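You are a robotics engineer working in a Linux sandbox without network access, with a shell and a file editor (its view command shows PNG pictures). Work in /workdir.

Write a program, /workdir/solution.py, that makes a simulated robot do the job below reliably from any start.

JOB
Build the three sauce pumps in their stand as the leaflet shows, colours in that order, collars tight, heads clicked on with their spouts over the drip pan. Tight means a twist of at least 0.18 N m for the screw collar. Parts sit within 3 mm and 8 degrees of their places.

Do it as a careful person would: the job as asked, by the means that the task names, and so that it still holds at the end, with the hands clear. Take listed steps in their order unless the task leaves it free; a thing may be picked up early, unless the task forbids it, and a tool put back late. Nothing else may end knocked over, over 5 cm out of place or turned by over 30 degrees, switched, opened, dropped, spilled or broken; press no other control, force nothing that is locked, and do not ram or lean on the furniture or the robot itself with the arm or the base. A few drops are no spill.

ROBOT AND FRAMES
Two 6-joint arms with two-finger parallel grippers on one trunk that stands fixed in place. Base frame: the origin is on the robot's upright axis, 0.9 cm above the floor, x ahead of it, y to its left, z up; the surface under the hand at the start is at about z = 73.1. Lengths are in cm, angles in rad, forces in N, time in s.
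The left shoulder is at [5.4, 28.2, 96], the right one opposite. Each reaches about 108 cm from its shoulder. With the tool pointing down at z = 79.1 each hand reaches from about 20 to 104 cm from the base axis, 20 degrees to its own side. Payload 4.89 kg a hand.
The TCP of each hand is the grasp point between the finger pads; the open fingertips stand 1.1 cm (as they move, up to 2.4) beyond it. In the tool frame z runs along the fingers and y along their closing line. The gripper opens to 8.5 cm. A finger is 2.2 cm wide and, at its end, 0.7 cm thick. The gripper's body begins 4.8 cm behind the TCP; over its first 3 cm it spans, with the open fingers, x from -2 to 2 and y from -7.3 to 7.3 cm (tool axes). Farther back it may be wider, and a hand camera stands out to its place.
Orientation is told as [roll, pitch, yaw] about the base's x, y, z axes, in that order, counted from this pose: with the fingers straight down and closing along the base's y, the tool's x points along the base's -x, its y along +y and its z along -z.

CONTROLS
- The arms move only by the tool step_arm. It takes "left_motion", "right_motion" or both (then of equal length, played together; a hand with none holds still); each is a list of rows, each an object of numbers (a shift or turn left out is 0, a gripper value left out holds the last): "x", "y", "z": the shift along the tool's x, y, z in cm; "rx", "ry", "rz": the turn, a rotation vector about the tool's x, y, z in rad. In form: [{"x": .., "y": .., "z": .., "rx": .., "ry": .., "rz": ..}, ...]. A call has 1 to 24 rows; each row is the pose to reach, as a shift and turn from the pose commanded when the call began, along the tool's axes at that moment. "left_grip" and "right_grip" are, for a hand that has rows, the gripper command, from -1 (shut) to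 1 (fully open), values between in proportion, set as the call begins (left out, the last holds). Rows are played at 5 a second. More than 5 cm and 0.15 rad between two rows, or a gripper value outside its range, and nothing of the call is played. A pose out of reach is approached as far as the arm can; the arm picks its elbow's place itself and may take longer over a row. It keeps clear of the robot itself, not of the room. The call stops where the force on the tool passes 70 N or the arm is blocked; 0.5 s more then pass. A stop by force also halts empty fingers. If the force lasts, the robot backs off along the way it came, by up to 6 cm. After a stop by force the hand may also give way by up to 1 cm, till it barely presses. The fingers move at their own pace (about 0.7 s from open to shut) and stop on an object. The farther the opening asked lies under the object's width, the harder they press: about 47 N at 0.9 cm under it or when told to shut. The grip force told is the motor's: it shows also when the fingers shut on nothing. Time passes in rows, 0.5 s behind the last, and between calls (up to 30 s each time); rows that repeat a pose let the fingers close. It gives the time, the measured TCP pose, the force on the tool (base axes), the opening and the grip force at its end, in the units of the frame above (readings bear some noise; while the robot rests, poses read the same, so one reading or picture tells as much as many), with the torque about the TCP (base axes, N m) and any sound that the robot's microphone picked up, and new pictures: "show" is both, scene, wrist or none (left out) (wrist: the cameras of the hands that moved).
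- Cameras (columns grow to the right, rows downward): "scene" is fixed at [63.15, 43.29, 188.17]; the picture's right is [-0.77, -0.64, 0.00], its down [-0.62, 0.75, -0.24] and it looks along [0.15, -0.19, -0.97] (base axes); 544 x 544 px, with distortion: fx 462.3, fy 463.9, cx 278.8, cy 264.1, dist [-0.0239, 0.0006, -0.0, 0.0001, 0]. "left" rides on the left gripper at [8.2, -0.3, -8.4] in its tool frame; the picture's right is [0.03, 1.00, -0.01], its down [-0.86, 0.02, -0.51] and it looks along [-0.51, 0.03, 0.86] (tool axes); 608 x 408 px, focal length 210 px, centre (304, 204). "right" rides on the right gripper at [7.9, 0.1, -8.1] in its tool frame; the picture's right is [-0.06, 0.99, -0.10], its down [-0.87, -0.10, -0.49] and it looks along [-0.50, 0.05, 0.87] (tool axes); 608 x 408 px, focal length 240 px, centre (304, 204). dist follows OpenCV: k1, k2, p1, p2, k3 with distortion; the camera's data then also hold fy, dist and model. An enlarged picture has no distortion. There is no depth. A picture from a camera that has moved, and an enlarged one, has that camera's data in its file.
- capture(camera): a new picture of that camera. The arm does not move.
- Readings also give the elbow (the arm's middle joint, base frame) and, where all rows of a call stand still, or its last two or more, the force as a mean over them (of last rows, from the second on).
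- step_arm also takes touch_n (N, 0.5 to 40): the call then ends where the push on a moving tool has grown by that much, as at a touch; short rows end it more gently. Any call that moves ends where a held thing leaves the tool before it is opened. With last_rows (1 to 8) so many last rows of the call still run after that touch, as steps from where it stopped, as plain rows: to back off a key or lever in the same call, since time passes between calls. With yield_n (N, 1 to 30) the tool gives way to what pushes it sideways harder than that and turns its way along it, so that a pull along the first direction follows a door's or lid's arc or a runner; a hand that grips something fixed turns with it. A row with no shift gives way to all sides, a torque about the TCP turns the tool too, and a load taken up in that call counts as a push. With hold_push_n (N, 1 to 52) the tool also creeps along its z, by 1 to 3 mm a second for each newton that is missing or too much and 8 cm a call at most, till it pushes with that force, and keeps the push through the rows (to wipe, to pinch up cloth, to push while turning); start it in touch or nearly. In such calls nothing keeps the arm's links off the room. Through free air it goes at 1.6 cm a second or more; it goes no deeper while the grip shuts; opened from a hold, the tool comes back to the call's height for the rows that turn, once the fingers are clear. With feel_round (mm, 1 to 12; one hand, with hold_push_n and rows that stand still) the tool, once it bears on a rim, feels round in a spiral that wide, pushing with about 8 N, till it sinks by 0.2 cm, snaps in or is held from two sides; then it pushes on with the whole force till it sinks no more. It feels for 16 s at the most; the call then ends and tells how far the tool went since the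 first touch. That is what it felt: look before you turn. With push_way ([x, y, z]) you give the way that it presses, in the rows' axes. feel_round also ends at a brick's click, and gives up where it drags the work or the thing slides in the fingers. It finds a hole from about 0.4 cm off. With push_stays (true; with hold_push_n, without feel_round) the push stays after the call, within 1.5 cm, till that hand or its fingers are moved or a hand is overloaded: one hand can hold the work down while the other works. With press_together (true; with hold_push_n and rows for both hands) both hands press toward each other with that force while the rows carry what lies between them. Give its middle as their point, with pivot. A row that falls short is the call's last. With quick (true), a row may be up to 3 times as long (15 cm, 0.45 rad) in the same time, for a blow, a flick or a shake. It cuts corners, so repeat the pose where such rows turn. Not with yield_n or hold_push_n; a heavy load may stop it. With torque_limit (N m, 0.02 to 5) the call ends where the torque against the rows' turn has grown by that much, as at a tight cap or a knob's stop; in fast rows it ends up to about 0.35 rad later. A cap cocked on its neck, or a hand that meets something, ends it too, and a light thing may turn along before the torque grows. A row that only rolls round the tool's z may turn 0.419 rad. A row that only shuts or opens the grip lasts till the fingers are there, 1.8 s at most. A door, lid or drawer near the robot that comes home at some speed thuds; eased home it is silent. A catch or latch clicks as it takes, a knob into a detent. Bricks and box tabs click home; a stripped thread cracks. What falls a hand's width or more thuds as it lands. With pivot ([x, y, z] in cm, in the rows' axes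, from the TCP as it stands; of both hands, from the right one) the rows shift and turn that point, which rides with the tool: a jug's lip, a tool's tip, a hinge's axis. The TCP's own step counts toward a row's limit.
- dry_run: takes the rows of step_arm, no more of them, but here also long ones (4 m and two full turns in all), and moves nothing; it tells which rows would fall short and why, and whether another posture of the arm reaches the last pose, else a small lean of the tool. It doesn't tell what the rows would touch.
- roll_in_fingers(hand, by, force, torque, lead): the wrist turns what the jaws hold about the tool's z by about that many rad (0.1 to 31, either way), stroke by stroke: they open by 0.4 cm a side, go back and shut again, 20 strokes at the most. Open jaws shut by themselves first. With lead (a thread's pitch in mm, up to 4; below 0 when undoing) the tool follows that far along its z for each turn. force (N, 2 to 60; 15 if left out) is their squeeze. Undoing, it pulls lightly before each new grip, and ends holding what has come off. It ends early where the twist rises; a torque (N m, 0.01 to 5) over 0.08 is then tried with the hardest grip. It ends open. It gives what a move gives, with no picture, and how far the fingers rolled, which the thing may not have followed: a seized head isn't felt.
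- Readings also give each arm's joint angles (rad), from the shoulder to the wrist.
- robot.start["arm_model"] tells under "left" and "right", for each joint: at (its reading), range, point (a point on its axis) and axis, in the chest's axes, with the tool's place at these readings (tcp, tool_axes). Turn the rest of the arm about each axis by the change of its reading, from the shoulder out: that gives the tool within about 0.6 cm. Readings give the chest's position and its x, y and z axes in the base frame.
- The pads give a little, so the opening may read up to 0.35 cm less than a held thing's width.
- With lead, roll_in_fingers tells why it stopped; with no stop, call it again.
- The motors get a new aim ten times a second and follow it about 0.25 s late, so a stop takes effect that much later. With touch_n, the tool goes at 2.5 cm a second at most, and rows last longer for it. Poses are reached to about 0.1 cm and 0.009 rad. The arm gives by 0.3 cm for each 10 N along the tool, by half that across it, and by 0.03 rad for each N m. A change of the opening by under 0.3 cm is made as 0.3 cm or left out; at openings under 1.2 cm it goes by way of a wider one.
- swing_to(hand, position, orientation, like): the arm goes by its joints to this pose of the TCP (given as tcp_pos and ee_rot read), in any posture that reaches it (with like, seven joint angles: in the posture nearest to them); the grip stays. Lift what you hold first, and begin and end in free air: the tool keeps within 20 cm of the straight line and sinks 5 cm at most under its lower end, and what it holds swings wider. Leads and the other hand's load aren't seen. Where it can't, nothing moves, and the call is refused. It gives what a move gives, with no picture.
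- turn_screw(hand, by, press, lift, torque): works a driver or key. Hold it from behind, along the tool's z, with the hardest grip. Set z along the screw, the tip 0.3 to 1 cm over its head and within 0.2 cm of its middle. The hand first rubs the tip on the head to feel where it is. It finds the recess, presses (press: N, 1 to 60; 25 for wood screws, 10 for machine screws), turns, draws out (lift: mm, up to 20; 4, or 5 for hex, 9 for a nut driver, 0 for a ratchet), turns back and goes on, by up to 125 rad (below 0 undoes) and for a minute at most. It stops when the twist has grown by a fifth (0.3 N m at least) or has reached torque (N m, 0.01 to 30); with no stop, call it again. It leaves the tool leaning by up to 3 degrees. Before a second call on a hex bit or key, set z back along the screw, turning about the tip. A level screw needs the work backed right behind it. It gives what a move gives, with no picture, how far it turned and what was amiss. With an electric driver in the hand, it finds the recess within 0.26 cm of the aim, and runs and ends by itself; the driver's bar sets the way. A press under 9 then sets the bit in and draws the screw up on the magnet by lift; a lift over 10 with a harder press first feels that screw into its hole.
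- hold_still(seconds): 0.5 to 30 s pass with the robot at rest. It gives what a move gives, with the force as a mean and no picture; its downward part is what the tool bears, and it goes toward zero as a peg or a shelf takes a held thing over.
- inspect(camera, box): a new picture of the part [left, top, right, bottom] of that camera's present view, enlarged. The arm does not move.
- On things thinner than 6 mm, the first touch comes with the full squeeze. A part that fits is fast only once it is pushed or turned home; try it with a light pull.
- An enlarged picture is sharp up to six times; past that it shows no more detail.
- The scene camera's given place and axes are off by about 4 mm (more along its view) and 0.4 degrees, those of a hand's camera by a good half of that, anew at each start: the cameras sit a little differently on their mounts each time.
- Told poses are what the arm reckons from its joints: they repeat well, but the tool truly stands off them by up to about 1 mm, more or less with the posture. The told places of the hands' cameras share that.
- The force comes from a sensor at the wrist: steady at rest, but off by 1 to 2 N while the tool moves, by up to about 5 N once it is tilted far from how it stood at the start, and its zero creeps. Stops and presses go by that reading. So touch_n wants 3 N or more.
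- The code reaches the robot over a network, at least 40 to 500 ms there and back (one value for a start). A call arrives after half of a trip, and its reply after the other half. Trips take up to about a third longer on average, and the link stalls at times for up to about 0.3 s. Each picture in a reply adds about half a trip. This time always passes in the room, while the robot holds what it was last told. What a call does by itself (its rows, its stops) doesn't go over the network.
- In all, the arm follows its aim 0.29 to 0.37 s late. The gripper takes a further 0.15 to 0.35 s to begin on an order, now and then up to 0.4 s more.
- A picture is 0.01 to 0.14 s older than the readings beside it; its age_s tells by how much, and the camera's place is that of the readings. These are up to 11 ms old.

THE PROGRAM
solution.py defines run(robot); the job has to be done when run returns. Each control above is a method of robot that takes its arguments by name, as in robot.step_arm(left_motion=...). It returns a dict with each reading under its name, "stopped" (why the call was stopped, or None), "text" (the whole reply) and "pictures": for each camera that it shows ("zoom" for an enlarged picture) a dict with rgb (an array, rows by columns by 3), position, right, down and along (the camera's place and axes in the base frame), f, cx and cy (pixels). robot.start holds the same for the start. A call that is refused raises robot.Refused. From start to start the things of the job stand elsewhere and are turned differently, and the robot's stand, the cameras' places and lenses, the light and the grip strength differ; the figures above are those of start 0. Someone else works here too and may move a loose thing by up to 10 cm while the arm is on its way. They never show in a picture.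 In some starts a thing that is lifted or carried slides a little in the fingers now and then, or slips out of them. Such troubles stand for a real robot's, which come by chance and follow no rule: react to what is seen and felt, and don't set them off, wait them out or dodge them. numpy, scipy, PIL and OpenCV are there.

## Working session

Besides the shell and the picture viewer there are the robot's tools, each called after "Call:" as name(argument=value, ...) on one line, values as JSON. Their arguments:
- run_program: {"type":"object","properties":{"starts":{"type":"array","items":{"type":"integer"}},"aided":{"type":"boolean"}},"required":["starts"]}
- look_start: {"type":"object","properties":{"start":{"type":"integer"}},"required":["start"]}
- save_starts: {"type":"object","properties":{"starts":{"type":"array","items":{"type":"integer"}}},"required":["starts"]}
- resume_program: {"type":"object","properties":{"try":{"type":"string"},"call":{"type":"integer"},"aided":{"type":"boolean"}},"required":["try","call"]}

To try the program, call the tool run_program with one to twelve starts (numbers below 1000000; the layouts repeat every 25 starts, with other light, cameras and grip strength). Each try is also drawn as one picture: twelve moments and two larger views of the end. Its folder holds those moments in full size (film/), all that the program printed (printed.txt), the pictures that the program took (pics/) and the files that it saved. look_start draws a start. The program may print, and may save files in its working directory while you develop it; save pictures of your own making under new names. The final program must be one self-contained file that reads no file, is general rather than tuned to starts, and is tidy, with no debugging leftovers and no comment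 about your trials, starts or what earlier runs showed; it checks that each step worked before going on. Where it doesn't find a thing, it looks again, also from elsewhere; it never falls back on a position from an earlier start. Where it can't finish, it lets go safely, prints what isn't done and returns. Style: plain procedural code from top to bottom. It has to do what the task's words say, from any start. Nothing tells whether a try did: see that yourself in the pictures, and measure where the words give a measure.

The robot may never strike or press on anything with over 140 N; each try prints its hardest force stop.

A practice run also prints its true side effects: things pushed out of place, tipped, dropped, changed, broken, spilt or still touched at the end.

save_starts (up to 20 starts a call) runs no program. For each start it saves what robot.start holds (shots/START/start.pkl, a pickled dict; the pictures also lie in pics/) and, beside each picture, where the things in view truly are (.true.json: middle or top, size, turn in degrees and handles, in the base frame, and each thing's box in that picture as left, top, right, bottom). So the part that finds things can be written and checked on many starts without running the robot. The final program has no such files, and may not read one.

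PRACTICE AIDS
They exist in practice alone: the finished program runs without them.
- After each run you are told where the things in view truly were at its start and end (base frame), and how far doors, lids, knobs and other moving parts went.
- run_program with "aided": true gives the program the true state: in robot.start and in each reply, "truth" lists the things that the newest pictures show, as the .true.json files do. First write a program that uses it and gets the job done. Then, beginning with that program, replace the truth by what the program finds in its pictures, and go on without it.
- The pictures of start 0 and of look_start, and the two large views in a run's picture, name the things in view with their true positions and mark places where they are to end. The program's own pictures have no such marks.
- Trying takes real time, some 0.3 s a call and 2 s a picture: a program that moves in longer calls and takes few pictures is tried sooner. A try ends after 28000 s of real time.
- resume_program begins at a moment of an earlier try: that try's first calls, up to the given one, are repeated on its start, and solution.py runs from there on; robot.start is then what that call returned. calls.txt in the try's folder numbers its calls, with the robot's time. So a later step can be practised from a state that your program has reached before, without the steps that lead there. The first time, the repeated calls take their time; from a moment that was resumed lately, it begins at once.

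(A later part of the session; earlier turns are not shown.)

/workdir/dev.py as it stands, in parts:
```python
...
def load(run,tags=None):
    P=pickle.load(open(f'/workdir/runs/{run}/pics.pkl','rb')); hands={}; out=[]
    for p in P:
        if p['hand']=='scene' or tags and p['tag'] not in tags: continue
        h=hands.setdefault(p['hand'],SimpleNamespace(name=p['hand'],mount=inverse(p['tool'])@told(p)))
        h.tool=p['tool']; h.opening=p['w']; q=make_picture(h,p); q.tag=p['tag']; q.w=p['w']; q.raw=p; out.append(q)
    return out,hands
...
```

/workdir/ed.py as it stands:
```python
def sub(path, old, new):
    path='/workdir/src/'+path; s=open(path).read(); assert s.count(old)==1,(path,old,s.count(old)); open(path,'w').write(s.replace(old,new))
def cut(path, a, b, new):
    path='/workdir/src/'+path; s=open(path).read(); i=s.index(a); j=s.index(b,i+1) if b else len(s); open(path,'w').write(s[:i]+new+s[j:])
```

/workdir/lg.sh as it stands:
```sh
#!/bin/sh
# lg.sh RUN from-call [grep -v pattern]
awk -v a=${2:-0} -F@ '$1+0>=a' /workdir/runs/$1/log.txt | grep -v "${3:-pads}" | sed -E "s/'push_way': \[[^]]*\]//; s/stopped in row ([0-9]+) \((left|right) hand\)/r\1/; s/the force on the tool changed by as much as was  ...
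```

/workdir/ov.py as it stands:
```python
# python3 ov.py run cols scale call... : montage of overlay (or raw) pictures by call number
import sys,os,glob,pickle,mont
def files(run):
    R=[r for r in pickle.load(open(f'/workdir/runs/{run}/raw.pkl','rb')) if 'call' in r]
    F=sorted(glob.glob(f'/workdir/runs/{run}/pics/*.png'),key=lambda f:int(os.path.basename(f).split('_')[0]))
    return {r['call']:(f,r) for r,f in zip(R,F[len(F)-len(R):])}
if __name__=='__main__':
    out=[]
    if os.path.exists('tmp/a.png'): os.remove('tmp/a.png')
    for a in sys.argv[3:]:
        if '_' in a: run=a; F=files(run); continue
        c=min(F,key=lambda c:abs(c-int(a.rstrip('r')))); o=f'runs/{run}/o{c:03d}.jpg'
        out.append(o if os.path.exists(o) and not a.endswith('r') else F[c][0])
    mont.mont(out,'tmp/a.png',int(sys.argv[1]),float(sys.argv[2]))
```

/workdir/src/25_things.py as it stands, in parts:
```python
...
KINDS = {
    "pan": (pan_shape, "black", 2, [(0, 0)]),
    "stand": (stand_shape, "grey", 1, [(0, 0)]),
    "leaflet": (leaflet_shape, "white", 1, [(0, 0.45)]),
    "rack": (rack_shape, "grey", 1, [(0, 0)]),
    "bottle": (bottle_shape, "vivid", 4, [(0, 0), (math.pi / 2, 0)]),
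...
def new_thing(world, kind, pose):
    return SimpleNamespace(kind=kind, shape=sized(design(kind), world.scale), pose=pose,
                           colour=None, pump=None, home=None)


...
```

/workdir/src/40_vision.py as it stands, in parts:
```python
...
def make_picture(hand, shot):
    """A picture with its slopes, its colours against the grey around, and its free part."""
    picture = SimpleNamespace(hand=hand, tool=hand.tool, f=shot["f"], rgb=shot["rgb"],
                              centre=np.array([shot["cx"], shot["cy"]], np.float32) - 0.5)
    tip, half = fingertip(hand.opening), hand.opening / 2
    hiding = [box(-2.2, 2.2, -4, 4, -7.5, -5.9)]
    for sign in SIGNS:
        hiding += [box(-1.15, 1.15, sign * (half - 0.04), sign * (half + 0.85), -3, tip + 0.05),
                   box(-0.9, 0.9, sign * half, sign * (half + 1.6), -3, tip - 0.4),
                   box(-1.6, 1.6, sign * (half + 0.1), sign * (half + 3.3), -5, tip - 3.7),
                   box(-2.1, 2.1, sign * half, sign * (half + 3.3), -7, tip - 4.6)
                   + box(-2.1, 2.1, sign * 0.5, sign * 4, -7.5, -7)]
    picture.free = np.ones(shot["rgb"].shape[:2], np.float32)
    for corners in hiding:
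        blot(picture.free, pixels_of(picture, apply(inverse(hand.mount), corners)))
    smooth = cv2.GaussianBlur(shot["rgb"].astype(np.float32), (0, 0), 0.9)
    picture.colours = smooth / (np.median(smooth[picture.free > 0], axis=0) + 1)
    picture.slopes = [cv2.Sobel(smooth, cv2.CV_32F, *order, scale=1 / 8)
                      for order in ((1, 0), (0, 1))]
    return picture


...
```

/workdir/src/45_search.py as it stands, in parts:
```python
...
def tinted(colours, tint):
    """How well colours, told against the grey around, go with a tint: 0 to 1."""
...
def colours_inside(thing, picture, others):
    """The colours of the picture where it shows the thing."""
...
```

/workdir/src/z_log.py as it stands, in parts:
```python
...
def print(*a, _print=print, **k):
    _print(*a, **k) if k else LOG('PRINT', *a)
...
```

View /workdir/tmp/a.png

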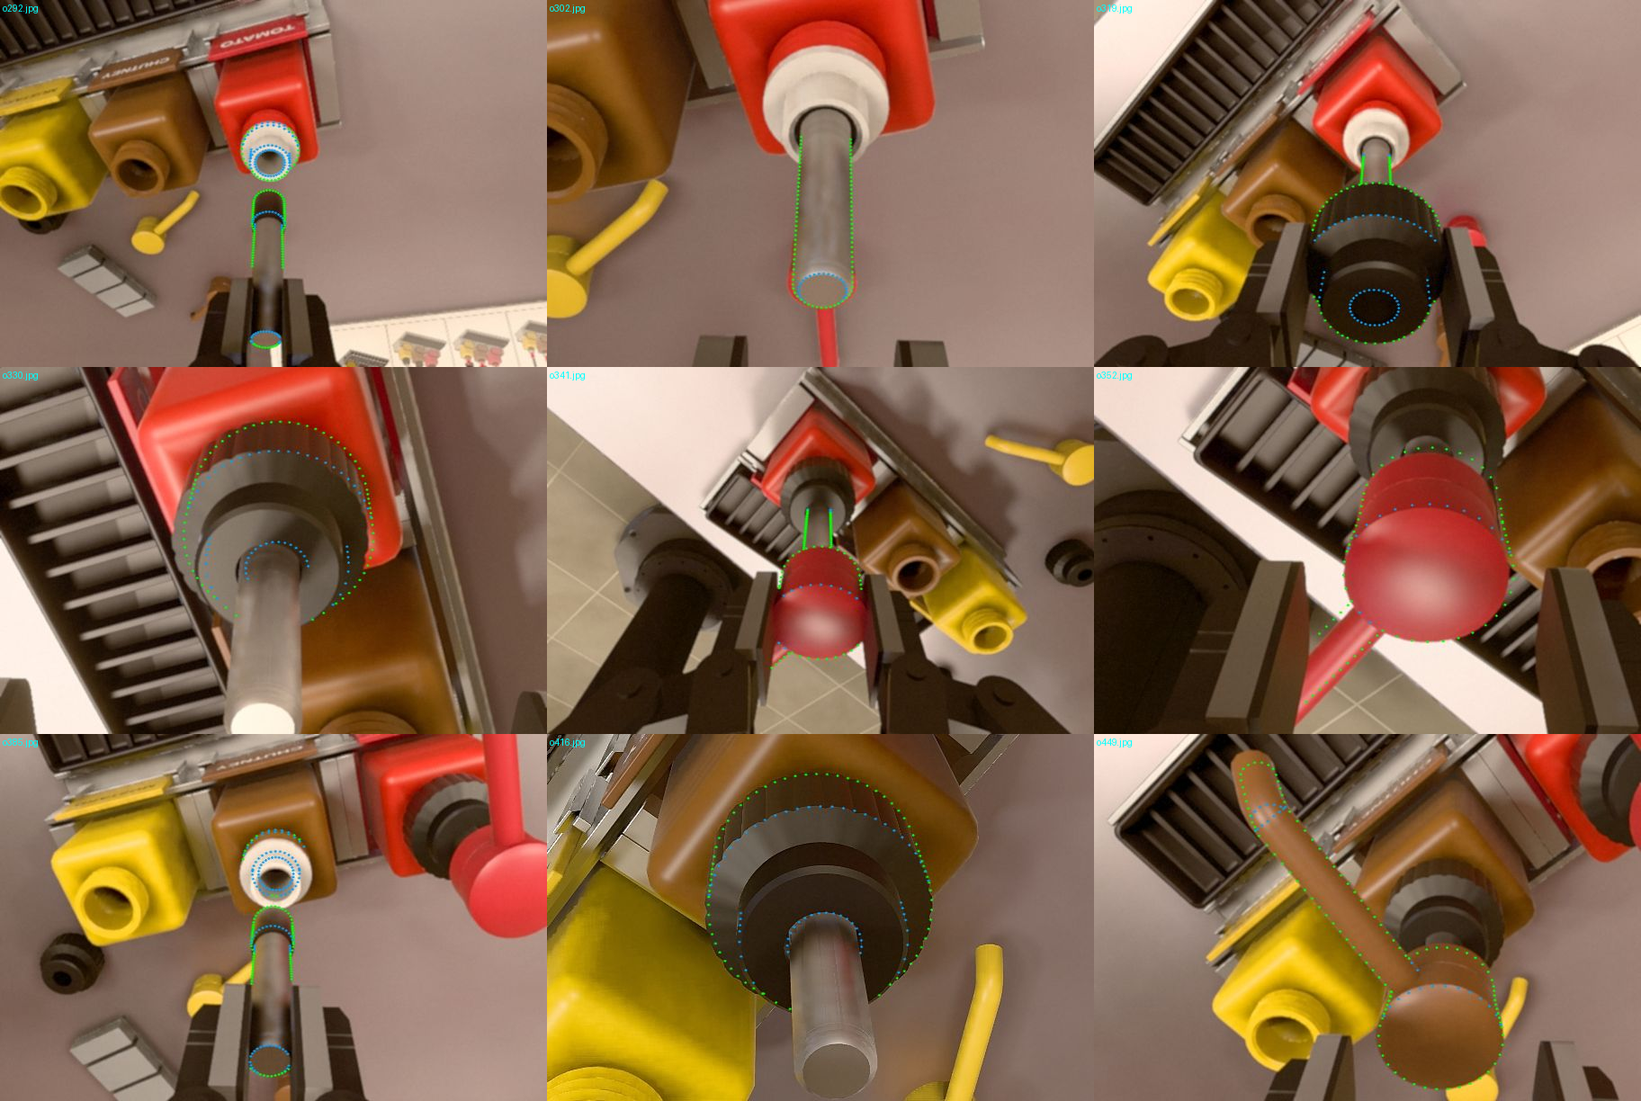

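```bash
cd /workdir
cat >> dev.py <<'EOF'
import ov
from PIL import Image
def replay(run):
    """recorded fits of a run, and a getter for its pictures"""
    F=ov.files(run); R=[r for r in pickle.load(open(f'/workdir/runs/{run}/raw.pkl','rb')) if 'fit' in r]
    def pics(calls,mount=None):
        H={}; out=[]
        for c in calls:
            f,r=F[c]; h=H.setdefault(r['hand'],SimpleNamespace(name=r['hand'],mount=r['mount'] if mount is None else mount))
            h.tool=r['tool']; h.opening=r['w']; q=make_picture(h,dict(r,rgb=np.array(Image.open(f).convert('RGB')))); q.call=c; q.w=r['w']; out.append(q)
        return out
    return R,pics,F
def rebuild(r):
    kind=r['fit'].rstrip('RBY'); w=SimpleNamespace(scale=r['scale'])
    return new_thing(w,kind,r['before']),[new_thing(w,k,p) for k,p in r['others']]
EOF
cat > t4.py <<'EOF'
from dev import *
import sys
for run in sys.argv[1:]:
    R,pics,F=replay(run); out={}
    for r in R:
        if r['fit']=='pads' or len(r['calls'])>1: continue
        t,O=rebuild(r); t.pose=r['pose']; p=pics(r['calls'])[0]
        c=colours_inside(t,p,O)
        if len(c): out.setdefault(t.kind,[]).append('%d:%d/%.2f/L%.2f'%(p.call,len(c),tinted(c,KINDS[t.kind][1]).mean(),np.median(c.max(1))))
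    for k,v in out.items(): print(run,k,*v[:9])
EOF
OMP_NUM_THREADS=1 python3 t4.py 013_start0 012_start6 010_start4
```

```text
013_start0 barrel 265:130/0.99/L1.60 271:126/0.92/L1.22 283:38/1.00/L2.34 292:38/0.95/L1.79 356:130/1.00/L1.57 363:129/0.91/L0.89 375:10/1.00/L8.05 385:10/0.90/L2.75
013_start0 bottle 271:79/1.00/L1.40 363:12/0.96/L0.46
013_start0 plunger 286:78/1.00/L0.89 292:117/0.72/L0.62 302:84/1.00/L1.01 319:45/1.00/L0.88 341:66/0.92/L0.73 378:78/1.00/L0.87 385:117/0.84/L0.94 395:86/1.00/L1.81 405:67/0.96/L1.70
013_start0 collar 305:121/0.25/L0.32 313:121/0.31/L0.32 319:118/0.51/L0.16 330:62/0.04/L0.86 399:121/0.43/L0.31 405:119/0.46/L0.21 416:76/0.57/L0.37
013_start0 head 334:134/0.98/L1.32 341:98/0.71/L1.17 352:93/0.37/L1.65 420:134/0.87/L0.99 426:134/0.87/L0.95 432:134/0.90/L0.84 438:131/0.85/L0.79 449:124/0.61/L0.96
012_start6 leaflet 55:96/0.80/L1.83
012_start6 stand 57:145/0.99/L0.90 63:126/0.85/L0.66 85:54/0.98/L1.10 104:76/0.98/L0.99 124:46/0.97/L1.15 145:48/0.93/L0.75 163:61/0.91/L1.15 181:16/0.86/L0.97 199:14/0.80/L0.95
012_start6 plate 79:115/0.83/L0.69 85:120/0.82/L0.69 96:124/0.81/L0.71 98:116/0.86/L1.38 104:120/0.91/L1.14 116:114/0.88/L1.14 118:115/1.00/L1.44 124:120/1.00/L1.40 136:114/1.00/L1.38
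012_start6 pan 139:145/0.73/L0.29 145:75/0.70/L0.16 154:83/0.84/L0.30
012_start6 bottle 157:150/0.94/L0.79 163:141/0.97/L0.91 173:144/0.94/L0.76 175:150/1.00/L1.21 181:141/0.99/L1.03 191:141/0.81/L1.35 193:150/1.00/L1.52 199:142/1.00/L1.25 209:141/0.93/L1.34
012_start6 barrel 213:130/1.00/L1.64 219:123/0.85/L0.85 225:130/0.98/L1.32 231:126/0.90/L1.54 243:39/1.00/L2.12 245:130/1.00/L1.86 251:122/0.83/L0.85 257:130/0.98/L1.33 263:125/0.87/L1.83
010_start4 leaflet 61:85/0.28/L1.10
010_start4 pan 63:145/0.80/L0.27 69:104/0.45/L0.44
010_start4 head 75:134/0.94/L1.69 81:101/1.00/L1.71
010_start4 collar 87:121/0.56/L0.27 93:121/0.89/L0.18 100:121/0.58/L0.17 106:121/0.73/L0.15 113:121/0.56/L0.27 119:121/0.76/L0.29
010_start4 stand 125:145/0.97/L0.85 131:109/0.93/L0.90
```

```bash
cd /workdir && python3 - <<'EOF'
from ed import *
sub('40_vision.py','''    picture.colours = smooth / (np.median(smooth[picture.free > 0], axis=0) + 1)
''','''    values = smooth[picture.free > 0][::7]
    plain = values[(values.min(axis=1) > 0.55 * values.max(axis=1)) & (values.max(axis=1) > 60)]
    picture.colours = smooth / (np.median(plain if len(plain) > 500 else values, axis=0) + 1)
''')
EOF
cat > t4.py <<'EOF'
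from dev import *
import sys
for run in sys.argv[1:]:
    R,pics,F=replay(run); out={}
    for r in R:
        if r['fit']=='pads' or len(r['calls'])>1 or not (r['fit'] in('collar','pan') or r['fit'][-1]=='B'): continue
        t,O=rebuild(r); t.pose=r['pose']; p=pics(r['calls'])[0]
        c=colours_inside(t,p,O); ref=(p.rgb[p.free>0].mean(0)/p.colours[p.free>0].mean(0))
        if len(c): out.setdefault(r['fit'],[]).append('%d:%s ref%s v%.2f'%(p.call,np.median(c,0).round(2),ref.astype(int),np.median((c[:,0]-c[:,2])/(c[:,0]+.15))))
    for k,v in out.items(): print(run,k,*v[:4])
EOF
OMP_NUM_THREADS=1 python3 t4.py 013_start0 012_start6 010_start4 011_start3
```

```text
013_start0 collar 305:[0.31 0.24 0.11] ref[96 75 65] v0.41 313:[0.31 0.24 0.11] ref[95 73 64] v0.40 319:[0.14 0.09 0.03] ref[146 114 102] v0.35 330:[0.6  0.45 0.38] ref[113  95  81] v0.32
013_start0 bottleB 363:[0.46 0.27 0.02] ref[161 134 113] v0.72
013_start0 headB 420:[0.98 0.69 0.27] ref[116  88  76] v0.61 426:[0.91 0.62 0.27] ref[130 106  95] v0.60 432:[0.83 0.58 0.26] ref[145 114 103] v0.58 438:[0.73 0.49 0.17] ref[132 104  92] v0.63
012_start6 plateB 79:[0.68 0.48 0.19] ref[100  98  74] v0.59 85:[0.66 0.42 0.03] ref[130 128 113] v0.77 96:[0.71 0.44 0.04] ref[119 117  97] v0.78
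012_start6 pan 139:[0.26 0.21 0.15] ref[126 125 102] v0.24 145:[0.13 0.08 0.04] ref[154 154 138] v0.25 154:[0.24 0.2  0.16] ref[168 171 151] v0.18
012_start6 bottleB 157:[0.73 0.46 0.12] ref[110 109  85] v0.66 163:[0.82 0.53 0.21] ref[112 109  88] v0.60 173:[0.7  0.42 0.09] ref[121 118  93] v0.69 231:[0.65 0.39 0.13] ref[124 123  97] v0.64
010_start4 pan 63:[0.25 0.2  0.13] ref[155 134 118] v0.22 69:[0.4  0.37 0.31] ref[142 125 110] v0.09
010_start4 collar 87:[0.27 0.21 0.12] ref[120 106  89] v0.25 93:[0.17 0.14 0.1 ] ref[160 140 118] v0.23 100:[0.16 0.11 0.03] ref[128 108  87] v0.31 106:[0.14 0.11 0.06] ref[149 126 103] v0.28
011_start3 plateB 95:[0.57 0.33 0.04] ref[118 106  93] v0.71 101:[0.69 0.4  0.04] ref[140 130 113] v0.75 110:[0.63 0.37 0.05] ref[142 131 118] v0.72
```

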